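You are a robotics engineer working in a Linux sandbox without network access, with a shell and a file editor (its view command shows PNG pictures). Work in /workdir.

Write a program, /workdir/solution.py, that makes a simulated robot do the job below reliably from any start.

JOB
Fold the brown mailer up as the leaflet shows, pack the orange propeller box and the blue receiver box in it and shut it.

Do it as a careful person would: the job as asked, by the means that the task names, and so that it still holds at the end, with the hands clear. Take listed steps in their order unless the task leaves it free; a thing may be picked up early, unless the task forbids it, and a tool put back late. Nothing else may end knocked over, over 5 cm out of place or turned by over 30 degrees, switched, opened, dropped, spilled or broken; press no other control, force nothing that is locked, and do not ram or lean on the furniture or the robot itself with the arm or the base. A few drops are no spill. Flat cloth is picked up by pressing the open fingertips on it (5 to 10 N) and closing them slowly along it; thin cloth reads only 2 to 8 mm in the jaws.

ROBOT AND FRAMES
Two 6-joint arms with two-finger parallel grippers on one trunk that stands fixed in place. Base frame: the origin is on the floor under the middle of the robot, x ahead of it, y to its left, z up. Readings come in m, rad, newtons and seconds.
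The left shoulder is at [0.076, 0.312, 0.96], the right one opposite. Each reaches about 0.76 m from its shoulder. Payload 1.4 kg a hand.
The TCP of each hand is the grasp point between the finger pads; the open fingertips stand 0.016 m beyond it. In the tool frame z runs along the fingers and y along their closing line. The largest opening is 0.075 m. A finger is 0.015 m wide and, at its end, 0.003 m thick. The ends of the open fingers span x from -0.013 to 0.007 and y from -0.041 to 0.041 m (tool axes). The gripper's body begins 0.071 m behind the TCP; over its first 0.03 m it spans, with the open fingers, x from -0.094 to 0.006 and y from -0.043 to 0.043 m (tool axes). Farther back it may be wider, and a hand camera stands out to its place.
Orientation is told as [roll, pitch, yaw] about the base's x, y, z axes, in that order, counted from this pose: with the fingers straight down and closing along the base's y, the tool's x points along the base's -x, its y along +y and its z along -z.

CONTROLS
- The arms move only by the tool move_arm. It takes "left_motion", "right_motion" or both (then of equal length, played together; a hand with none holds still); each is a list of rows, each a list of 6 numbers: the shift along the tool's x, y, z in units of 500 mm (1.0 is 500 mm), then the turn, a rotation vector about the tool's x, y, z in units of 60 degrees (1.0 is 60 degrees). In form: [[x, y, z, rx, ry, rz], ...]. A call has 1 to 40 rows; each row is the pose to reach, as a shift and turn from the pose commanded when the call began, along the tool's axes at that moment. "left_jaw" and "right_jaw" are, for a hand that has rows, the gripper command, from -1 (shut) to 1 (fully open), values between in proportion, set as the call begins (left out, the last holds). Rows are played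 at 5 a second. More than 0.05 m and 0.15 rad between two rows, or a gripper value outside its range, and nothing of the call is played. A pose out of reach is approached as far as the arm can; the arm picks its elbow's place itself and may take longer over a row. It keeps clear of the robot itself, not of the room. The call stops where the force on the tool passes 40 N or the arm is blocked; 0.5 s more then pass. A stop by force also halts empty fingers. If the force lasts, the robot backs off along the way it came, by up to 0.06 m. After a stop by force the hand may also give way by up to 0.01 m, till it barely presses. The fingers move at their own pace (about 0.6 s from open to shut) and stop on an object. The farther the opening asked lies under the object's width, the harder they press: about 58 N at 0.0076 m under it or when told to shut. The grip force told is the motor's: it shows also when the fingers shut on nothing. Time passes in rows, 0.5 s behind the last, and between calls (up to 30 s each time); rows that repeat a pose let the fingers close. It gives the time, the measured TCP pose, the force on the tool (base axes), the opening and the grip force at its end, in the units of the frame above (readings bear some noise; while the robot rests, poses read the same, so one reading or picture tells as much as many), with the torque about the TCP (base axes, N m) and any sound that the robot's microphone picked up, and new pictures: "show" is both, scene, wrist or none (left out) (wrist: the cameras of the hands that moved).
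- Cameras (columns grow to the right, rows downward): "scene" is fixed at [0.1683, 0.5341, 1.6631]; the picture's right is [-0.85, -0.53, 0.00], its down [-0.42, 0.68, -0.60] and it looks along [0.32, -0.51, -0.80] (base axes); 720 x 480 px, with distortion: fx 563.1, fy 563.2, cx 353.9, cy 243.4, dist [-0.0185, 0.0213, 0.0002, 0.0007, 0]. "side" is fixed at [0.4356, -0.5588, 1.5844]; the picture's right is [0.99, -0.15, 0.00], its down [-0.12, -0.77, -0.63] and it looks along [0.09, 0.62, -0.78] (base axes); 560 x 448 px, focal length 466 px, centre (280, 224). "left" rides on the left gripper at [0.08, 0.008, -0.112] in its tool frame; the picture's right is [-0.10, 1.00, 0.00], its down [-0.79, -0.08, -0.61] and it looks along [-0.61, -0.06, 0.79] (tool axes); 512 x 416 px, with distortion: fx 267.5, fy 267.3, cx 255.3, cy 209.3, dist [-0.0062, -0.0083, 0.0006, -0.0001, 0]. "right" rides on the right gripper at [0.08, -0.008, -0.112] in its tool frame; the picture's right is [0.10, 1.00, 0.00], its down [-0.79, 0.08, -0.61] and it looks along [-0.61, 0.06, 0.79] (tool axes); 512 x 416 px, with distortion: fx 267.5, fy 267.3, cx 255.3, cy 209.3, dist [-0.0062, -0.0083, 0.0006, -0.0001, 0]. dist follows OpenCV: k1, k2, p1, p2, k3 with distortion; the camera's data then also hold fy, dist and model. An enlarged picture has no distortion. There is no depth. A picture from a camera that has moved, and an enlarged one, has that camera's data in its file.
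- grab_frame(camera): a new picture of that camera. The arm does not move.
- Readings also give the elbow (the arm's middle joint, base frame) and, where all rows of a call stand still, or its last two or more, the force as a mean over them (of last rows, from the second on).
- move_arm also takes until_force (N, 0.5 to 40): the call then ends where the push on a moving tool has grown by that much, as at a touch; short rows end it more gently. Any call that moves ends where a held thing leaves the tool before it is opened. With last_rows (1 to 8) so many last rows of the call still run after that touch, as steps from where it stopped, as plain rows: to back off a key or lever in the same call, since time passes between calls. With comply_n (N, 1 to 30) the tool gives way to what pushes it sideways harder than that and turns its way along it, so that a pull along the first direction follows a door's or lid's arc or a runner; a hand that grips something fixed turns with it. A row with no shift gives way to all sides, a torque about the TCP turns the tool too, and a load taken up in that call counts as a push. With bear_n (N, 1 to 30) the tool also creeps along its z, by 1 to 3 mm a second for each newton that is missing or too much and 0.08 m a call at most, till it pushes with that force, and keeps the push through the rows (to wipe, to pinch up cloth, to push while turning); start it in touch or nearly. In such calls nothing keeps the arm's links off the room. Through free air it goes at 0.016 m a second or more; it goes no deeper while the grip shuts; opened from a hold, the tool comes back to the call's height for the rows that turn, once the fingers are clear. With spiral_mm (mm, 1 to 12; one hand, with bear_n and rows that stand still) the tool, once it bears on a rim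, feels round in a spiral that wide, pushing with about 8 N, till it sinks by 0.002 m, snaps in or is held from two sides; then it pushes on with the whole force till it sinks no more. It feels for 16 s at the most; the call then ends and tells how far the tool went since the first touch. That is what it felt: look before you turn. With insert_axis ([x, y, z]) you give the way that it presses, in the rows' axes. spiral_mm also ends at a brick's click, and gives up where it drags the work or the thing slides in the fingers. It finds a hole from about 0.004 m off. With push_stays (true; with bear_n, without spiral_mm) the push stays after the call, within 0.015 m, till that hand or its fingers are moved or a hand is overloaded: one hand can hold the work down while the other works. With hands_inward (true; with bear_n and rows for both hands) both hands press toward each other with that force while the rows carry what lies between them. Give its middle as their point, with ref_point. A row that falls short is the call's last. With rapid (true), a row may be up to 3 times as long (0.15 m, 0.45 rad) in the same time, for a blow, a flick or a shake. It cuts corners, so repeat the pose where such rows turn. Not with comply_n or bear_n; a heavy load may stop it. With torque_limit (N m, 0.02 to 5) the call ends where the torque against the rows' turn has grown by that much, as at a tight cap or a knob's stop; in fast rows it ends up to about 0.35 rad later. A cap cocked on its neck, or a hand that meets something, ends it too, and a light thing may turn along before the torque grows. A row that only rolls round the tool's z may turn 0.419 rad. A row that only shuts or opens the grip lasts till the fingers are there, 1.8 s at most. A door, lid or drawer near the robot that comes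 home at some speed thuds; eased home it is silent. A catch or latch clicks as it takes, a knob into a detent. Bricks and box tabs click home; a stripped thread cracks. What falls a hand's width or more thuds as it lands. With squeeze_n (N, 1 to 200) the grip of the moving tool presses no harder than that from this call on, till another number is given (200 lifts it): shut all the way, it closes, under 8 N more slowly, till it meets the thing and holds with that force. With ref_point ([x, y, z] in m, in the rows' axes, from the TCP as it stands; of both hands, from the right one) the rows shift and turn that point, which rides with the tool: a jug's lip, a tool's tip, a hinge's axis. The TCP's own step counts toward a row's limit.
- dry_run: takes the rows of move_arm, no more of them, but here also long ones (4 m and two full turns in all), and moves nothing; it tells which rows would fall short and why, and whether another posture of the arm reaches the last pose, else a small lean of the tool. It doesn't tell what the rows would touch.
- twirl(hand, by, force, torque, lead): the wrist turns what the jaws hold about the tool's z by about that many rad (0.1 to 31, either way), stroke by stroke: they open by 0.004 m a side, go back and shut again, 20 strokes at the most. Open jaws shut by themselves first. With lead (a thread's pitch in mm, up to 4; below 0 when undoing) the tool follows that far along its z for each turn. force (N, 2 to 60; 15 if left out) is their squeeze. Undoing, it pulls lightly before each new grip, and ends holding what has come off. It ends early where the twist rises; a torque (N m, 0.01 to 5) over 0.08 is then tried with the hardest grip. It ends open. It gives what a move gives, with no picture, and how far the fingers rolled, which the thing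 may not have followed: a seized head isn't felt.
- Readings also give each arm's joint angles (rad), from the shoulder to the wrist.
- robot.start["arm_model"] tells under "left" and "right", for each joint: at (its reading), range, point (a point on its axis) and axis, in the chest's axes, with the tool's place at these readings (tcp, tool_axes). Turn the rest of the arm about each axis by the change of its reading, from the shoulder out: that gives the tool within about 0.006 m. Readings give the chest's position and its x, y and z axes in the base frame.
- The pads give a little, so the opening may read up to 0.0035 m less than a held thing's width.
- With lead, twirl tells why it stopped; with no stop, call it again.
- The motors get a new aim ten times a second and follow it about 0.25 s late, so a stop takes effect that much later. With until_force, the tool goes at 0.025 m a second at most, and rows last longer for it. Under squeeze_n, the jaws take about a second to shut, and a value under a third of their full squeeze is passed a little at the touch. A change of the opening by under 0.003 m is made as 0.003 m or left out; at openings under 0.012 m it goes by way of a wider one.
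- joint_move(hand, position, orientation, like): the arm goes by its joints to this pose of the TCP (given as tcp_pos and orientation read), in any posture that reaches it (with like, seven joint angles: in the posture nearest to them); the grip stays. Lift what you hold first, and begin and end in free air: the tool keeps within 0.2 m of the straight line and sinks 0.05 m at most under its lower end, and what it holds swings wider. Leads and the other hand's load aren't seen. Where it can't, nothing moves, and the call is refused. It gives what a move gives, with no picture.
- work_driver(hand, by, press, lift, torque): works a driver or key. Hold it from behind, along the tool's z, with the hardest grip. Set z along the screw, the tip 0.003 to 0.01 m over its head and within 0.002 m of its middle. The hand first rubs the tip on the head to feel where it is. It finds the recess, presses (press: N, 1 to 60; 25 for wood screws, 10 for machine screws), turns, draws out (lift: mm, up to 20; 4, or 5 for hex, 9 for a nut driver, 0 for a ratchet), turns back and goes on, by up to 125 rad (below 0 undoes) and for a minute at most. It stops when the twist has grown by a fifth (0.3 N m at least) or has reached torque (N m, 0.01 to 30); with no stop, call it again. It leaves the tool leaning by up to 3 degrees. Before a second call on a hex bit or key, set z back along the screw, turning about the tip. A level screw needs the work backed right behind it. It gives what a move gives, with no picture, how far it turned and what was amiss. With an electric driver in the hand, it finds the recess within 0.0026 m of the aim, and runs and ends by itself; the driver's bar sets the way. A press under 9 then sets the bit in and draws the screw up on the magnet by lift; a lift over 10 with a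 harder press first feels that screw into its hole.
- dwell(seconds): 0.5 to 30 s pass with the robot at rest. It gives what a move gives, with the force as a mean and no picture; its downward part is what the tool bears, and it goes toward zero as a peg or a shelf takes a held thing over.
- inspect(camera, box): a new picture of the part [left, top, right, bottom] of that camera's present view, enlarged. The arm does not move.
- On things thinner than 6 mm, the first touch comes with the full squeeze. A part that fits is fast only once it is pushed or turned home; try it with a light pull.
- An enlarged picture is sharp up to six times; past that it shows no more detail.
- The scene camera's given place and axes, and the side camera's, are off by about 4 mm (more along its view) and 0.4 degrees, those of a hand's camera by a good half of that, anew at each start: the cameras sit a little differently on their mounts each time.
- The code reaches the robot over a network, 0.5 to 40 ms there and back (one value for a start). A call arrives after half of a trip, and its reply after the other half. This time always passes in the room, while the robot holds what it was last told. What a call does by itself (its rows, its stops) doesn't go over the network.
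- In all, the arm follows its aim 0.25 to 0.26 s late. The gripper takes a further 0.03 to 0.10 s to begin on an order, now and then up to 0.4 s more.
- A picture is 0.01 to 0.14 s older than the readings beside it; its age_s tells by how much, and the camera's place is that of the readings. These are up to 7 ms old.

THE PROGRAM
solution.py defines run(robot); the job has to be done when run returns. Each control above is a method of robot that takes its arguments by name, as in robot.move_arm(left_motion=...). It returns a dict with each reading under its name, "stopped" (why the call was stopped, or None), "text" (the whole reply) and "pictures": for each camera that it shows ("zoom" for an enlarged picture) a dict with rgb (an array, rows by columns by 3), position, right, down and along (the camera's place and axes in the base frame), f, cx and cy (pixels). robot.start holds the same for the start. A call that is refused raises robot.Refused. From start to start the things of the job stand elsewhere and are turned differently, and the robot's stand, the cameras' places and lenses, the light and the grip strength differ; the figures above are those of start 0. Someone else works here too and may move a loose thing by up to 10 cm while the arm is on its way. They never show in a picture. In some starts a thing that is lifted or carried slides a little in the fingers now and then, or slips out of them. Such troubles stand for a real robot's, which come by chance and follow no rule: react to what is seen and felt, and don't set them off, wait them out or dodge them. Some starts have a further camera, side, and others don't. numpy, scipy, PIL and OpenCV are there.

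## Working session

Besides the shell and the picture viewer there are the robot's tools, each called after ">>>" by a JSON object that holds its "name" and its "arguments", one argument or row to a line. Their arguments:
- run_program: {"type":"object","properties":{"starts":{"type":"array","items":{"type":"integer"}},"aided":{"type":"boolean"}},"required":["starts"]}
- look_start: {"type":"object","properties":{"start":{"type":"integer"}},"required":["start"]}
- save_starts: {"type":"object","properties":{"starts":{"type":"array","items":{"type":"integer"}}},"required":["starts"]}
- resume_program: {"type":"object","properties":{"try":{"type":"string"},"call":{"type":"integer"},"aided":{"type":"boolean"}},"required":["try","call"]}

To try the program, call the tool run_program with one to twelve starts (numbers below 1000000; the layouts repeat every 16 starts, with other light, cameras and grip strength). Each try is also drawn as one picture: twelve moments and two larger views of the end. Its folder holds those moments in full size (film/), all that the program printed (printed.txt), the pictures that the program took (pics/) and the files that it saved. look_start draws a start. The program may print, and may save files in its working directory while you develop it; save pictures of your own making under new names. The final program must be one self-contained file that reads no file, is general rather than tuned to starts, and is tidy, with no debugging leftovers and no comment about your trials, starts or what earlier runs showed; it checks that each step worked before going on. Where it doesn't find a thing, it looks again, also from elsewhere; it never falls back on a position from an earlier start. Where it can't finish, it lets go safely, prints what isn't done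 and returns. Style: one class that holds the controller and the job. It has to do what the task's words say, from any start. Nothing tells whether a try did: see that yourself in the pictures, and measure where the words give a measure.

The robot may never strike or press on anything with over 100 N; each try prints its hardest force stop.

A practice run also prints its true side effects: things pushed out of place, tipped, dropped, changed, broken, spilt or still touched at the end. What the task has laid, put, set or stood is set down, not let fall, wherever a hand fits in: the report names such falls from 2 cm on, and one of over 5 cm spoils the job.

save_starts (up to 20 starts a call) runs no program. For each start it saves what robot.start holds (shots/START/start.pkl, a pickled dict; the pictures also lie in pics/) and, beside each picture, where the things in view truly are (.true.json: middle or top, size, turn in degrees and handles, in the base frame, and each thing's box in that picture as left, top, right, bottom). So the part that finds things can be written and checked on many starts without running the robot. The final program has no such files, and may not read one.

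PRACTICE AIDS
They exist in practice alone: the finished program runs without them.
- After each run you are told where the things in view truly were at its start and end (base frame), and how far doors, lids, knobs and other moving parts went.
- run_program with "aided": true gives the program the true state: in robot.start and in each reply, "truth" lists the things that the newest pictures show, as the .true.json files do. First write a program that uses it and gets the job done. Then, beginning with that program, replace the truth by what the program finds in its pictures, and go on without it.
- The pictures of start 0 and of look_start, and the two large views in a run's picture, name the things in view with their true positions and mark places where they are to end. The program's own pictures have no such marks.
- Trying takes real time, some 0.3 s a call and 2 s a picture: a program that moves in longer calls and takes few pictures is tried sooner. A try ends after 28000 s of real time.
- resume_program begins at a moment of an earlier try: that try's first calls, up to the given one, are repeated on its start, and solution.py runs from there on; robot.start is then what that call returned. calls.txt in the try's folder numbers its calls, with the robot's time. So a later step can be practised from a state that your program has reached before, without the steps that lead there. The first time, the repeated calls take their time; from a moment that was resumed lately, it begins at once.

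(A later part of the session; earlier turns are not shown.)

```bash
cd /workdir; ls; wc -l src/*.py dev.py off.py x*.py; ls runs | tail -8
```

```text
cal.pkl
cal1.py
cal2.py
cal3.py
calc.py
dev.py
fit.py
geo.py
lib0.py
lib1.py
mk.py
off.py
old
p.sh
pics
runs
sh.py
shots
solution.py
src
start0
t.py
util.py
v
x1.py
x2.py
x3.py
   80 src/a_head.py
   49 src/b_card.py
  218 src/c_motion.py
  293 src/f_steps.py
  104 dev.py
   42 off.py
   23 x1.py
   19 x2.py
    5 x3.py
  833 total
040_start2
041_start2
042_start2
043_start2
044_start2
045_start2
046_start2
047_start2
```

```bash
cd /workdir; cat src/a_head.py src/b_card.py src/c_motion.py
```

```text
"""Fold the mailer, pack the two boxes and shut it.

Lengths are in mm and angles in degrees, except joint angles (rad). Poses are 4x4 matrices. The world frame is the
robot's base frame lifted to the table top. The mailer frame lies under the middle of the mailer's floor, with X along
its long side and Y toward the lid. A hand's pose is that of the point between its fingertips.
"""
import cv2
import numpy as np
from scipy.ndimage import map_coordinates
from scipy.optimize import least_squares
from scipy.spatial.distance import cdist
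from scipy.spatial.transform import Rotation

SIDE = {'left': 1, 'right': -1}
OTHER = {'left': 'right', 'right': 'left'}
TABLE_HEIGHT = 740.0
CARD = 1.5
JOINT_RANGE = np.array([[-2.58, 3.02], [-1.54, 2.06], [0.035, 3.05], [-1.536, 1.536], [0.035, 3.107], [-2.06, 2.06]])
SHELF = 172, 155
FINGER_BALLS = np.array([[-2, 2, -7, 8], [-10, 4, -26, 17], [-22, 6, -50, 26], [-55, 8, -72, 26], [-14, 10, -72, 22]])
BODY_BALLS = np.array([[-80, 24, -96, 26], [-14, 24, -94, 24], [-48, 0, -135, 34], [-48, 0, -185, 36], [40, 0, -129, 14],
                       [82, 6, -130, 22]])


def shift(x=0.0, y=0.0, z=0.0):
    pose = np.eye(4)
    pose[:3, 3] = x, y, z
    return pose


def turn(axis, degrees):
    """Rotation about the axis 'x', 'y' or 'z'."""
    i, j = {'x': (1, 2), 'y': (2, 0), 'z': (0, 1)}[axis]
    pose = np.eye(4)
    pose[i, i] = pose[j, j] = cos(degrees)
    pose[j, i] = sin(degrees)
    pose[i, j] = -pose[j, i]
    return pose


def twist(six):
    """Pose from a shift and a rotation vector in rad."""
    pose = shift(*six[:3])
    pose[:3, :3] = cv2.Rodrigues(np.array(six[3:], float))[0]
    return pose


def untwist(pose):
    return np.r_[pose[:3, 3], Rotation.from_matrix(pose[:3, :3]).as_rotvec()]


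def sin(degrees):
    return np.sin(np.radians(degrees))


def cos(degrees):
    return np.cos(np.radians(degrees))


def wrap(degrees, period=360):
    return (degrees + period / 2) % period - period / 2


def heading(vector):
    return np.degrees(np.arctan2(vector[1], vector[0]))


def apply(pose, points):
    return np.asarray(points, float) @ pose[:3, :3].T + pose[:3, 3]


def hand_pose(point, camera, lean=0.0, tilt=0.0):
    """Fingers down at a point, the camera on the side with that heading. The wrist leans toward the camera's side by
    `lean`; `tilt` swings the fingers along their closing line, toward the heading camera + 90."""
    return shift(*point) @ turn('z', camera) @ turn('x', tilt) @ turn('y', lean) @ turn('x', 180)


inv = np.linalg.inv


def mailer_panels():
    """The blank as name: (parent, distance of the crease from the middle, heading away from the crease, outline)."""
    def whole(half):
        return half + [(-x, y) for x, y in half[::-1]]

    panels = {
        'floor': (None, 0, 0, whole([(86, -51), (86, 51)])),
        'front': ('floor', 51, -90, whole([(5.2, -99.2), (9.1, -103), (10.5, -108.2), (84, -108.2), (84, -51)])),
        'back': ('floor', 51, 90, whole([(84, 51), (84, 108)])),
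        'lid': ('back', 108, 90, whole([(78, 108), (78, 207.7)])),
        'tuck': ('lid', 207.7, 90, whole([(74, 207.7), (74, 238), (72.3, 247), (67.5, 254), (60.5, 259), (52, 260.5)]))}
    ear = [(83.4, 53), (127, 53), (130.5, 57), (130.5, 91.5), (106, 106), (83.4, 107)]
    wing = [(77.4, 110), (92, 114), (100, 120), (110, 130), (120, 142.5), (127, 154), (127, 187), (77.4, 204.5)]
    for end, sign, away in (('left ', -1, 180), ('right ', 1, 0)):
        for name, parent, crease, outline in (
                ('front ear', 'front', 83.4, [(x, -y) for x, y in ear[::-1]]),
                ('back ear', 'back', 83.4, ear),
                ('outer', 'floor', 86, [(86, -52), (142.8, -52), (142.8, 52), (86, 52)]),
                ('top', end + 'outer', 142.8, [(142.8, -49.3), (147.5, -49.3), (147.5, 49.3), (142.8, 49.3)]),
                ('inner', end + 'top', 147.5, [(147.5, -49.3), (203.6, -46.3), (203.6, 46.3), (147.5, 49.3)]),
                ('wing', 'lid', 77.4, wing)):
            panels[end + name] = (parent, crease, away, [(sign * x, y) for x, y in outline[::sign]])
    return {name: (*rest, np.c_[outline, np.zeros(len(outline))]) for name, (*rest, outline) in panels.items()}


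def points_within(outline, step):
    low, high = outline.min(0), outline.max(0)
    grid = np.stack(np.meshgrid(*[np.linspace(a, b, 2 + int((b - a) / step)) for a, b in zip(low[:2], high[:2])]), -1)
    border = outline[:, :2].astype(np.float32)
    return np.vstack([outline, *[[x, y, 0] for x, y in grid.reshape(-1, 2) if cv2.pointPolygonTest(border, (x, y), True) > -0.5]])


def panel_frames(fold):
    """For each panel, the pose that takes its middle plane from the flat blank to its place at these fold angles."""
    frames = {}
    for name, (parent, distance, away, _) in PANELS.items():
        crease = turn('z', away) @ shift(distance)
        frames[name] = frames[parent] @ crease @ turn('y', -fold[name]) @ inv(crease) if parent else shift(z=CARD / 2)
    return frames


PANELS = mailer_panels()
PANEL_POINTS = {name: points_within(panel[3], 16) for name, panel in PANELS.items()}


class Unfinished(Exception):
    """A step could not be done."""


class MailerJob:
    def __init__(self, robot):
        self.robot = robot
        self.reply = robot.start
        self.error = {hand: np.zeros(24) for hand in SIDE}
        self.command = {hand: self.read_pose(hand) for hand in SIDE}
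        self.aim = {hand: self.tip(hand) for hand in SIDE}
        self.mailer = np.eye(4)
        self.fold = dict.fromkeys(PANELS, 0.0)

    # ---------------------------------------------------------------- arm model

    @staticmethod
    def links(hand, joints):
        """Frames at the shoulder, elbow, forearm's end, wrist and fingertips."""
        side, q = SIDE[hand], np.degrees(joints)
        shoulder = shift(60, 300 * side, 960 - TABLE_HEIGHT) @ turn('z', -side * q[0]) @ shift(20) @ turn('y', q[1])
        elbow = shoulder @ shift(z=264) @ turn('y', q[2])
        forearm = elbow @ shift(-60, 0, 245) @ turn('y', q[3] - 180)
        wrist = forearm @ shift(z=-74) @ turn('x', side * (q[4] - 90))
        return shoulder, elbow, forearm, wrist, wrist @ turn('z', side * q[5]) @ turn('y', 180) @ shift(44, 0, 182.3)

    @staticmethod
    def solve(hand, pose):
        """Joint angles for a fingertip pose of the ideal arm, and the slack (rad) to its limits."""
        side = SIDE[hand]
        wrist = apply(pose, [-44, 0, -182.3]) - [60, 300 * side, 960 - TABLE_HEIGHT]
        swing = np.arctan2(wrist[1], wrist[0])
        m = turn('z', -np.degrees(swing)) @ pose @ turn('y', 180)
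        pitch = np.arctan2(m[0, 2], m[2, 2])
        out, up = np.hypot(*wrist[:2]) - 20 + 74 * np.sin(pitch), wrist[2] + 74 * np.cos(pitch)
        upper, fore = 264, np.hypot(245, 60)
        stretch = (out ** 2 + up ** 2 - upper ** 2 - fore ** 2) / (2 * upper * fore)
        bend = np.arccos(np.clip(stretch, -1, 1))
        q2 = np.arctan2(out, up) - np.arctan2(fore * np.sin(bend), upper + fore * np.cos(bend))
        q3 = bend + np.arctan2(60, 245)
        q = np.array([-side * swing, q2, q3, pitch + np.pi - q2 - q3, np.pi / 2 - side * np.arcsin(np.clip(m[1, 2], -1, 1)),
                      side * np.arctan2(m[1, 0], m[1, 1])])
        return q, min((q - JOINT_RANGE[:, 0]).min(), (JOINT_RANGE[:, 1] - q).min(), 2 * (0.97 - stretch))

    def weight_torques(self, hand, joints):
        shoulder, elbow, forearm, wrist, tips = self.links(hand, joints)
        pivots = np.array([frame[:3, 3] for frame in (shoulder, elbow, forearm, wrist, wrist)])
        axes = np.array([shoulder[:3, 1]] * 3 + [SIDE[hand] * wrist[:3, 0], SIDE[hand] * wrist[:3, 2]])
        centres = np.array([pivots[:2].mean(0), pivots[1:3].mean(0), pivots[3], pivots[3], apply(tips, [-40, 0, -96])])
        arms = (centres[None] - pivots[:, None]) * np.triu(np.tile([1.5, 1.0, 0.45, 0.4, 0.6], (5, 1)))[..., None]
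        arms = arms.sum(1) * 9.8e-3
        return np.r_[0, arms[:, 0] * axes[:, 1] - arms[:, 1] * axes[:, 0]]

    def mount(self, hand, error):
        foot = shift(60, 300 * SIDE[hand], 180)
        return foot @ twist(error[18:24]) @ inv(foot)

    def true_pose(self, hand, read):
        """Where the fingertips are when the motors give this pose. The error holds the joints' offsets and sag, and the
        misalignments of the hand and of the arm's foot."""
        error, joints = self.error[hand], self.solve(hand, read)[0]
        joints = joints + error[:6] + error[6:12] * self.weight_torques(hand, joints)
        return self.mount(hand, error) @ self.links(hand, joints)[-1] @ twist(error[12:18])

    def joints_for(self, hand, pose):
        """Motor angles that bring the fingertips to a true pose, and the slack to the limits."""
        error = self.error[hand]
        joints, slack = self.solve(hand, inv(self.mount(hand, error)) @ pose @ inv(twist(error[12:18])))
        joints = joints - error[:6] - error[6:12] * self.weight_torques(hand, joints)
        return joints, min(slack, (joints - JOINT_RANGE[:, 0]).min(), (JOINT_RANGE[:, 1] - joints).min())

    # ---------------------------------------------------------------- readings

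    def read_pose(self, hand):
        pose = shift(*np.array(self.reply[hand + '_tcp_pos']) * 1000 - [0, 0, TABLE_HEIGHT])
        pose[:3, :3] = Rotation.from_euler('xyz', self.reply[hand + '_orientation']).as_matrix()
        return pose @ turn('y', 180) @ shift(z=16)

    def tip(self, hand):
        return self.true_pose(hand, self.read_pose(hand))

    def local_tip(self, hand):
        return inv(self.mailer) @ self.tip(hand)

    def opening(self, hand):
        return self.reply[hand + '_grip_width'] * 1000

    def push(self, hand):
        return self.reply[hand + '_force'][2]

    # ---------------------------------------------------------------- motion

    def play(self, paths, jaws=None, **options):
        """Play a list of true poses for each hand, one a row. Tells whether all of them were played."""
        count = max(len(path) for path in paths.values())
        for first in range(0, count, 40):
            ends = {}
            for hand, path in paths.items():
                origin = inv(self.command[hand] @ shift(z=-16))
                poses = [path[min(i, len(path) - 1)] for i in range(first, min(first + 40, count))]
                solved = [self.joints_for(hand, pose) for pose in poses]
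                if min(slack for _, slack in solved) < -0.04:
                    raise Unfinished(f'the {hand} arm cannot reach')
                reads = [self.links(hand, joints)[-1] for joints, _ in solved]
                rows = [untwist(origin @ read @ shift(z=-16)) / np.repeat([500, np.pi / 3], 3) for read in reads]
                options[hand + '_motion'] = np.array(rows).tolist()
                if jaws and hand in jaws:
                    options[hand + '_jaw'] = float(np.clip(jaws[hand] / 37.5 - 1, -1, 1))
                ends[hand] = reads[-1], poses[-1]
            self.reply = self.robot.move_arm(**options)
            for hand in paths:
                self.command[hand], self.aim[hand] = ends[hand]
            if self.reply['stopped']:
                for hand in paths:
                    self.command[hand], self.aim[hand] = self.read_pose(hand), self.tip(hand)
                return False
        return True

    def resync(self, hand):
        """In free air, put the robot's commanded pose back to one that is known here."""
        self.command[hand], self.aim[hand] = self.read_pose(hand), self.tip(hand)
        self.reply = self.robot.joint_move(hand=hand, position=self.reply[hand + '_tcp_pos'],
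                                           orientation=self.reply[hand + '_orientation'], like=self.reply[hand + '_joint angles'])

    def line(self, start, poses, pace):
        """Rows along straight pieces through the poses, at most `pace` mm apart."""
        rows = []
        for end in poses:
            way, swing = end[:3, 3] - start[:3, 3], untwist(inv(start) @ end)[3:]
            count = int(max(np.linalg.norm(way) / pace, np.linalg.norm(swing) / min(0.12, pace / 100)) + 0.999) or 1
            rows += [shift(*way * k) @ start @ twist([0, 0, 0, *swing * k]) for k in np.arange(1, count + 1) / count]
            start = end
        return rows

    def glide(self, ways, pace=20, rest=1, jaws=None, **options):
        """Move each hand along straight pieces through its poses, then let it rest for some rows."""
        rows = {hand: self.line(self.aim[hand], poses, pace) for hand, poses in ways.items()}
        return self.play({hand: path + path[-1:] * rest for hand, path in rows.items()}, jaws, **options)

    def move(self, hand, *poses, jaw=None, **options):
        return self.glide({hand: poses or [self.aim[hand]]}, jaws=None if jaw is None else {hand: jaw}, **options)

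    def rise(self, hand, height, **options):
        return self.move(hand, shift(z=height) @ self.aim[hand], **options)

    def balls(self, hand, pose, width):
        """Centres and radii of balls that cover the hand and the forearm."""
        _, elbow, forearm, *_ = self.links(hand, self.solve(hand, pose)[0])
        half = np.vstack([FINGER_BALLS + [0, width / 2, 0, 0], BODY_BALLS])
        both = np.vstack([half, half * [1, -1, 1, 1]])
        arm = [apply(forearm, [60, 0, -74]), forearm[:3, 3], *apply(elbow, [[-60, 0, z] for z in (180, 120, 60)])]
        return np.vstack([np.c_[apply(pose, both[:, :3]), both[:, 3]], np.c_[arm, [42, 52, 38, 38, 38]]])

    @staticmethod
    def shelf_gap(balls):
        return (np.maximum(balls[:, 0] - SHELF[0], balls[:, 2] - SHELF[1]) - balls[:, 3]).min()

    def reachable(self, hand, poses):
        """The least slack along the poses; negative also where the hand would come near the robot's own shelf."""
        return min(min(self.joints_for(hand, pose)[1], self.shelf_gap(self.balls(hand, pose, 20)) / 100 - 0.08) for pose in poses)

    def obstacles(self, hands):
        """Balls that cover the raised card and those hands."""
        frames = panel_frames(self.fold)
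        card = np.vstack([apply(self.mailer @ frames[name], points) for name, points in PANEL_POINTS.items()])
        card = card[card[:, 2] > 15]
        return np.vstack([np.c_[card, np.full(len(card), 4)], [[0, 0, -999, 0]],
                          *[self.balls(hand, self.aim[hand], self.opening(hand)) for hand in hands]])

    def gap(self, hand, pose, width, obstacles):
        balls = self.balls(hand, pose, width)
        apart = cdist(balls[:, :3], obstacles[:, :3]) - balls[:, 3:] - obstacles[:, 3]
        return min(apart.min(), self.shelf_gap(balls), (balls[:, 2] - balls[:, 3]).min() - 20)

    def route(self, hand, goal, width, obstacles):
        """The rows of the freest of several ways to the goal: up, over by the joints, and down."""
        def over(start, end):
            first, last = self.joints_for(hand, start)[0], self.joints_for(hand, end)[0]
            for k in np.linspace(0, 1, 2 + int(np.abs(last - first).max() / 0.08))[1:-1]:
                pose = self.true_pose(hand, self.links(hand, first + k * (last - first))[-1])
                pose[:3, 3] = start[:3, 3] + k * (end[:3, 3] - start[:3, 3])
                yield pose
            yield end

        def cost(rows):
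            slack = min(self.joints_for(hand, pose)[1] for pose in rows)
            return len(rows) + 1e6 * max(0, -slack) + sum(max(0, 30 - self.gap(hand, pose, width, obstacles)) ** 2 / 20 for pose in rows)

        best = np.inf, None
        for via in ([], [hand_pose([320, self.mailer[1, 3] + 150 * SIDE[hand], 140], 150 * SIDE[hand], 15)], [self.parked(hand)]):
            for height in (70, 110, 150):
                stops = [shift(z=max(0, height - pose[2, 3])) @ pose for pose in (self.aim[hand], *via, goal)]
                rows = self.line(self.aim[hand], [stops[0], *[pose for leg in zip(stops, stops[1:]) for pose in over(*leg)], goal], 35)
                best = min(best, (cost(rows), rows), key=lambda choice: choice[0])
            if best[0] < 150:
                break
        return best[1]

    def travel(self, goals, jaws=None):
        """Bring the hands to their goals through free air."""
        obstacles = self.obstacles([hand for hand in SIDE if hand not in goals])
        routes = {hand: self.route(hand, goal, (jaws or {}).get(hand, self.opening(hand)), obstacles) for hand, goal in goals.items()}
        return self.play({hand: rows + rows[-1:] for hand, rows in routes.items()}, jaws, squeeze_n=200)

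    def parked(self, hand):
        return hand_pose([300, 330 * SIDE[hand], 170], 150 * SIDE[hand], 10)

    def at(self, point, camera, lean=0.0, tilt=0.0):
        """A hand pose given in the mailer frame."""
        return self.mailer @ hand_pose(point, camera, lean, tilt)

    def press(self, hands, force, depth=25):
        """Lower the hands until each bears on something with that force."""
        floor = {hand: self.aim[hand][2, 3] - depth for hand in hands}
        while True:
            hands = [hand for hand in hands
                     if self.tip(hand)[2, 3] - self.aim[hand][2, 3] < 2.2 or self.push(hand) < force - 1.5]
            if not hands or any(self.aim[hand][2, 3] < floor[hand] for hand in hands):
                return not hands
            self.glide({hand: [shift(z=-np.clip((force - self.push(hand)) / 3, 1, 3)) @ self.aim[hand]]
                        for hand in hands}, rest=0)
```

```bash
cd /workdir; cat src/f_steps.py
```

```text
    # ---------------------------------------------------------------- sliding the mailer

    def slide(self, tracks):
        """Press the shut fingertips on a thing at the first point of each hand's track and draw it along the rest."""
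        poses = {}
        for hand, track in tracks.items():
            way = track[-1] - track[-2]
            lag = way / np.linalg.norm(way) * min(14, 4 + np.linalg.norm(track[-1] - track[0]) / 2)
            track = np.vstack([track, track[-1] + np.outer([0.5, 1, 1, 1], lag)]) + [0, 0, 1.5]
            choices = [[hand_pose(point, SIDE[hand] * camera, lean) for point in track]
                       for lean in (0, 8, 16, 28, 40) for camera in (120, 90, 150, 65)]
            poses[hand] = max(choices, key=lambda choice: min(0.1, self.reachable(hand, choice[::3])))
        self.travel({hand: shift(z=4) @ poses[hand][0] for hand in poses}, dict.fromkeys(poses, 0))
        self.play({hand: poses[hand][:1] * 4 + poses[hand] for hand in poses}, bear_n=4)
        self.glide({hand: [shift(z=60) @ self.aim[hand]] for hand in poses})
        for hand in poses:
            self.resync(hand)

    def places_toward(self, goal, pivot, share, count):
        """Poses of the mailer on a share of the way to the goal, turning about the pivot."""
        way = apply(goal, pivot) - apply(self.mailer, pivot)
        swing = wrap(heading(goal[:, 0]) - heading(self.mailer[:, 0]))
        return [shift(*way * min(1, 2 * k if share < 1 else k)) @ self.mailer @ shift(*pivot) @ turn('z', swing * k)
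                @ inv(shift(*pivot)) for k in np.linspace(0, share, count)]

    def off_place(self, goal):
        off = inv(goal) @ self.mailer
        return np.hypot(*off[:2, 3]) > 15 or abs(heading(off[:, 0])) > 6

    def slide_blank(self, goal):
        """Draw and turn the flat blank with both hands to a pose in which both arms can work on it."""
        card = np.zeros((420, 440), np.uint8)
        for *_, outline in PANELS.values():
            cv2.fillPoly(card, [np.round(outline[:, :2] + [220, 130]).astype(np.int32)], 1)
        rows, columns = np.nonzero(cv2.distanceTransform(card, cv2.DIST_L2, 3)[::10, ::10] > 18)
        spots = np.c_[columns * 10 - 220, rows * 10 - 130, np.full(len(rows), CARD)]

        def usable(share):
            tracks = np.stack([apply(place, spots) for place in self.places_toward(goal, [0, 48, 0], share, 26)], 1)
            return {hand: tracks[(tracks[..., 0].min(1) > max(270, self.mat[0] + 5)) &
                                 (np.hypot(tracks[..., 0] - 60, tracks[..., 1] - 300 * side).max(1) < 505)]
                    for hand, side in SIDE.items()}

        for _ in range(9):
            if not self.off_place(goal):
                return
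            swing = abs(wrap(heading(goal[:, 0]) - heading(self.mailer[:, 0])))
            for share in np.array([1, 0.6]) / np.ceil(swing / 60 + 0.01):
                tracks = usable(share)
                apart = tracks['left'][:, None, ::5] - tracks['right'][None, :, ::5]
                score = np.minimum(apart[..., 1].min(2), 270) - 0.05 * np.abs(apart[..., 0]).max(2)
                if score.size and score.max() > 222:
                    left, right = np.unravel_index(score.argmax(), score.shape)
                    self.slide({'left': tracks['left'][left], 'right': tracks['right'][right]})
                    break
            else:
                way = apply(goal, [0, 48, 0]) - apply(self.mailer, [0, 48, 0])
                starts = apply(self.mailer, spots)
                starts = starts[np.minimum(starts[:, 0], starts[:, 0] + way[0]) > max(270, self.mat[0] + 5)]
                far = {hand: np.hypot(starts[:, 0] - 60, starts[:, 1] - 300 * side) for hand, side in SIDE.items()}
                hand = min(far, key=lambda hand: far[hand].min())
                start = starts[(np.maximum(far[hand], 470) + 0.1 * np.linalg.norm(starts - self.mailer[:3, 3], axis=1)).argmin()]
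                self.park(OTHER[hand])
                self.slide({hand: start + np.outer(np.linspace(0, 1, 26), way)})
            self.look()
        raise Unfinished('the blank would not slide into place')

    def park(self, *hands):
        away = {hand: self.parked(hand) for hand in hands if np.abs(self.aim[hand] - self.parked(hand)).max() > 1}
        if away:
            self.travel(away)

    # ---------------------------------------------------------------- folding

    def crease(self, panel):
        """Frame on the table under a panel's crease in the flat blank, x pointing away from the middle."""
        return self.mailer @ turn('z', PANELS[panel][2]) @ shift(PANELS[panel][1])

    def across(self, crease, pad, out, lean, reach):
        """A hand that closes across a crease, its camera toward the robot and its fingers swung outward by `out`. The
        point `pad` lies on the closing line at the fingertips, `reach` outward of the middle."""
        side = -np.sign(crease[0, 1])
        middle = np.array(pad) - reach * np.array([cos(out), 0, sin(out)])
        return crease @ hand_pose(middle, 90 * side, lean, -side * out)

    def hand_at(self, panel):
        """The hand on whose side a panel lies."""
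        return 'left' if self.crease(panel)[1, 0] > 0 else 'right'

    def loosen(self, panel, along, length, lean):
        """Raise a flat flap a little: one fingertip bears inside the crease while the other takes the flap's edge and
        swings it up."""
        hand, crease, width = self.hand_at(panel), self.crease(panel), 75
        self.travel({hand: self.across(crease, [length + 5.5, along, 8], -1.2, lean, width / 2)}, {hand: width})
        if not self.press([hand], 15):
            return
        self.move(hand, jaw=0, rest=7, squeeze_n=10)
        self.press([hand], 25)
        width, depth = self.opening(hand), self.aim[hand][2, 3] + 1.5
        inner = (inv(crease) @ self.tip(hand))[0, 3] - width / 2
        for out in np.arange(3, 37, 3):
            if self.opening(hand) < length - 4:
                break
            self.move(hand, self.across(crease, [inner, along, depth], out, lean, -width / 2), pace=6, rest=0,
                      squeeze_n=10)
            depth -= np.clip((26 - self.push(hand)) / 6, -1, 1.5)
        self.move(hand, shift(z=2) @ self.tip(hand), jaw=75, rest=4, squeeze_n=200)
        self.rise(hand, 40, rest=0)

    def hold(self, hand, pose, force=14):
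        self.travel({hand: shift(z=7) @ pose}, {hand: 0})
        if not self.press([hand], force):
            raise Unfinished('found nothing to bear on')

    def ramp(self, crease, angle, radius, along, out, beyond, width, lean=12):
        """The outer finger's pad on a flap's edge that stands at an angle, the fingertip `beyond` it."""
        edge = [radius * cos(angle), along, CARD + radius * sin(angle)]
        return self.across(crease, edge, out, lean, width / 2) @ shift(z=beyond)

    def fold_front(self):
        hand, crease = self.hand_at('front'), self.crease('front')
        self.hold(OTHER[hand], self.across(crease, [-87, 0, CARD], 32, 12, 0))
        self.say('hold','l')

        def pose(angle, radius):
            return self.ramp(crease, angle, radius, -22, np.interp(angle, [16, 50, 140], [-24, -28, -26]),
                             np.interp(angle, [10, 50, 90, 140], [8, 10, 10, 6]), 24)

        self.travel({hand: pose(8, 70)}, {hand: 24})
        self.move(hand, pose(10, 57), *[pose(angle, 53) for angle in range(16, 141, 4)], pace=8)
        self.say('front on','lr',['front','left front ear'],())
        self.robot.dwell(seconds=12)
        self.move(hand, *[pose(angle, 55) for angle in range(134, 65, -6)], pace=8, rest=0)
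        self.rise(hand, 45)
        self.say('front off','lr',['front','left front ear'],())
        self.rise(OTHER[hand], 30)

    def fold_back(self):
        hand, crease = self.hand_at('back'), self.crease('back')
        holder = self.across(crease, [-37, 0, CARD], 31, 12, 0)
        self.hold(OTHER[hand], holder)

        def under(angle, radius):
            return self.ramp(crease, angle, radius, 0, np.interp(angle, [3, 20, 45, 70], [-24, -28, -22, -4]),
                             np.interp(angle, [3, 15, 50], [8, 12, 20]), 40)

        def holding(angle, grip, back=0):
            hinge = np.array([57 * cos(angle), 0, 57 * sin(angle) + CARD / 2])
            return self.across(crease, hinge + grip * np.array([sin(back), 0, cos(back)]), -back, 12, 0)

        def leading(angle):
            lead, sink = np.interp(angle, [0, 60, 100, 138], [0, 11, 14, 3]), np.interp(angle, [85, 100], [0, 3])
            return shift(*-lead * crease[:3, 0]) @ holding(angle, grip - sink)

        self.travel({hand: under(2.6, 221)}, {hand: 40})
        angles = [*range(3, 21, 2), *range(22, 71, 4)]
        self.move(hand, *[under(angle, np.interp(angle, [3, 10, 70], [208, 206, 204])) for angle in angles],
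                  self.across(crease, [70, 0, 96], -2, 12, 20), pace=10)
        self.move(hand, holding(0, 88), jaw=0, rest=5)
        self.press([hand], 6)
        grip = self.tip(hand)[2, 3] - CARD / 2
        self.move(hand, *map(leading, range(0, 101, 4)), pace=6)
        away = self.across(crease, [-84, 0, 80], 31, 12, 0)
        self.move(OTHER[hand], away, shift(*crease[:3, 0] * -100) @ away)
        self.move(hand, *map(leading, range(104, 153, 4)), pace=6)
        self.say('back on','l',['back','lid','left back ear'],())
        self.robot.dwell(seconds=12)
        self.move(hand, *[holding(angle, grip, (148 - angle) / 3) for angle in range(148, 91, -4)], pace=6)
        self.move(hand, jaw=45, rest=3)
        self.move(hand, self.aim[hand] @ shift(z=-95))
        self.say('back off','',['back','lid','left back ear'],())

    def steer(self, goal):
        """Take the front wall between the fingers and draw the mailer to a pose."""
        grips = [(hand, hand_pose([30 * side, -51 - 45 * cos(self.fold['front']), 34], 90 - 90 * side, lean))
                 for hand in SIDE for side in (1, -1) for lean in (0, 15, 30)]
        for _ in range(5):
            if not self.off_place(goal):
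                return
            for share in (1, 0.6, 0.3):
                places = self.places_toward(goal, [0, 0, 0], share, 25)
                slacks = [self.reachable(hand, [shift(z=z) @ place @ grip for place in places[::6] for z in (0, 60)])
                          for hand, grip in grips]
                if max(slacks) > 0.05:
                    break
            hand, grip = grips[np.argmax(slacks)]
            self.park(OTHER[hand])
            self.travel({hand: shift(z=50) @ self.mailer @ grip}, {hand: 44})
            self.move(hand, self.mailer @ grip, pace=10)
            self.move(hand, jaw=0, rest=5)
            self.move(hand, *[shift(z=2.5) @ place @ grip for place in places], places[-1] @ grip, pace=8, rest=2)
            self.move(hand, jaw=30, rest=4)
            self.rise(hand, 60)
            self.mailer = places[-1]
            self.look()
        raise Unfinished('the mailer would not turn into place')

    def beside(self, hand, point, lean, out, reach=0.0):
        """A hand at its own end of the mailer, closing along X, with the camera toward the robot and the wrist tilted
        outward. The point's X counts outward; it lies on the closing line, `reach` inward of the fingertips' middle."""
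        x, y, z = point
        side = SIDE[hand]
        return self.at([-side * (x + reach * cos(out)), y, z - reach * sin(out)], -90, lean, side * out)

    def stand_by(self, *hands):
        self.travel({hand: self.beside(hand, [175, 0, 135], 15, 20) for hand in hands})

    def hold_floor(self, hand, y=0):
        self.stand_by(OTHER[hand])
        self.hold(hand, self.beside(hand, [14, y, CARD], 24, 22), 22)

    def fold_ear(self, hand, wall, last):
        """Sweep an ear inward with the shut fingertips, low down so that its wall hardly gives."""
        ear = f'{hand} {wall} ear'

        def pose(angle, behind=6):
            frame = panel_frames({**self.fold, ear: angle, wall: min(87, self.fold[wall]) - np.interp(angle, [90, 150], [0, 6])})[ear]
            x, y, z = apply(frame, [-SIDE[hand] * 119, 66 if wall == 'back' else -66, -behind])
            return self.beside(hand, [abs(x), y, z], np.interp(angle, [0, 70], [14, 31 if wall == 'back' else 23]), 47)

        first = self.fold[ear] - 3
        start = pose(first, 20)
        self.travel({hand: start @ shift(z=-40)}, {hand: 0})
        self.move(hand, start, *map(pose, np.linspace(first, last, 18)), pace=8, rest=2)
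        self.robot.dwell(seconds=6)
        self.say('ear on',hand[0],[wall,ear],((-SIDE[hand]*80,0,30),110))
        self.move(hand, *map(pose, np.linspace(last, 60, 10)), pose(60) @ shift(z=-50), pace=10)
        self.say('ear off','',[wall,ear],((-SIDE[hand]*80,0,30),110))

    def raise_side(self, hand):
        crease = self.crease(hand + ' outer')

        def under(angle, radius):
            return self.ramp(crease, angle, radius, 0, np.interp(angle, [5, 20, 100], [-24, -28, -24]),
                             np.interp(angle, [5, 20, 60], [8, 12, 18]), 36, 20)

        P=[hand+' '+n for n in ('outer','top','inner','front ear','back ear')]+['front','back']; Z=((-SIDE[hand]*110,0,50),130)
        self.travel({hand: under(4.4, 131)}, {hand: 36})
        angles = [*range(5, 21, 3), *range(24, 101, 4)]
        self.move(hand, *[under(angle, np.interp(angle, [5, 12, 60, 100], [116, 112, 110, 107])) for angle in angles], pace=8)
        self.move(hand, *[under(angle, 112) for angle in range(94, 39, -6)], pace=12, rest=0)
        self.move(hand, self.aim[hand] @ shift(z=-45))
        self.say('raised',hand[0],P,Z)

    def square_wall(self, hand, wall):
        """Take an ear between the fingers and draw its wall upright."""
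        ear, sign = f'{hand} {wall} ear', 1 if wall == 'back' else -1

        def pose(angle):
            frame = panel_frames({**self.fold, wall: angle, ear: 88})[ear]
            x, y, z = apply(frame, [-SIDE[hand] * 113, sign * 78, 0])
            return self.beside(hand, [abs(x), y, z], 21 + sign * (angle - 80) / 2, 0)

        first = self.fold[wall]
        self.travel({hand: pose(first) @ shift(z=-45)}, {hand: 34})
        self.move(hand, pose(first), pace=10)
        self.move(hand, jaw=0, rest=5, squeeze_n=8)
        self.move(hand, *[shift(*self.mailer[:3, 1] * -sign * k * 9) @ pose(first + k * (94 - first)) for k in np.linspace(0, 1, 5)], pace=4, rest=3)
        P=[hand+' '+n for n in ('front ear','back ear')]+['front','back']
        self.say('level',hand[0],P,((-SIDE[hand]*80,0,50),110))
        self.move(hand, self.tip(hand), jaw=30, rest=3, squeeze_n=200)
        self.move(hand, self.aim[hand] @ shift(z=-45))
        self.say('levelled','',P,((-SIDE[hand]*80,0,50),110))

    def roll_side(self, hand):
        def on_inner(outer, rolled, radius, out, width, behind=2.0):
            slope = outer + rolled
            x = 86 + 57 * cos(outer) + 4.7 * cos(outer + rolled / 2) + radius * cos(slope) + behind * sin(slope)
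            z = 0.75 + 57 * sin(outer) + 4.7 * sin(outer + rolled / 2) + radius * sin(slope) - behind * cos(slope)
            return self.beside(hand, [x, 0, z], 21, out, width / 2)

        P=[hand+' '+n for n in ('outer','top','inner','front ear','back ear')]+['front','back']; Z=((-SIDE[hand]*80,0,50),110)
        outer, rolled = self.fold[hand + ' outer'], self.fold[hand + ' top'] + self.fold[hand + ' inner']
        start = on_inner(outer, rolled, 38, 30, 60, 24)
        self.travel({hand: start @ shift(z=-30)}, {hand: 60})
        self.move(hand, start, on_inner(outer + 10, rolled + 5, 38, 30, 60, 8), on_inner(72, 35, 37, 28, 60, 4),
                  on_inner(86, 50, 36, 26, 60), pace=8)
        self.move(hand, on_inner(92, 65, 35, 24, 60), on_inner(93, 80, 34, 22, 60), on_inner(93, 98, 33, 19, 60), pace=6)
        self.move(hand, on_inner(91, 108, 33, 16, 50), jaw=50, pace=6)
        self.say('roll',hand[0],P,Z)
        for rolled, out, width in ((120, 13, 40), (135, 9, 30), (152, 5, 20)):
            self.move(hand, on_inner(91, rolled, 33, out, width), jaw=width, pace=6)
        self.say('w20',hand[0],P,Z)
        self.move(hand, self.beside(hand, [81, 0, 20], 21, 0), pace=4)
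        self.say('down',hand[0],P,Z)
        self.move(hand, self.beside(hand, [83, 0, 20], 21, 0), jaw=0, pace=6, rest=6, squeeze_n=25)
        self.say('shut',hand[0],P,Z)
        for z in (12,4):
            self.move(hand, self.beside(hand, [83, 0, z], 21, 0), pace=3)
            self.say('z%d'%z,hand[0],P[:3],Z)
        self.move(hand, shift(z=2) @ self.tip(hand), jaw=30, rest=3)
        self.rise(hand, 70)
        self.say('off',hand[0],P,Z)
```

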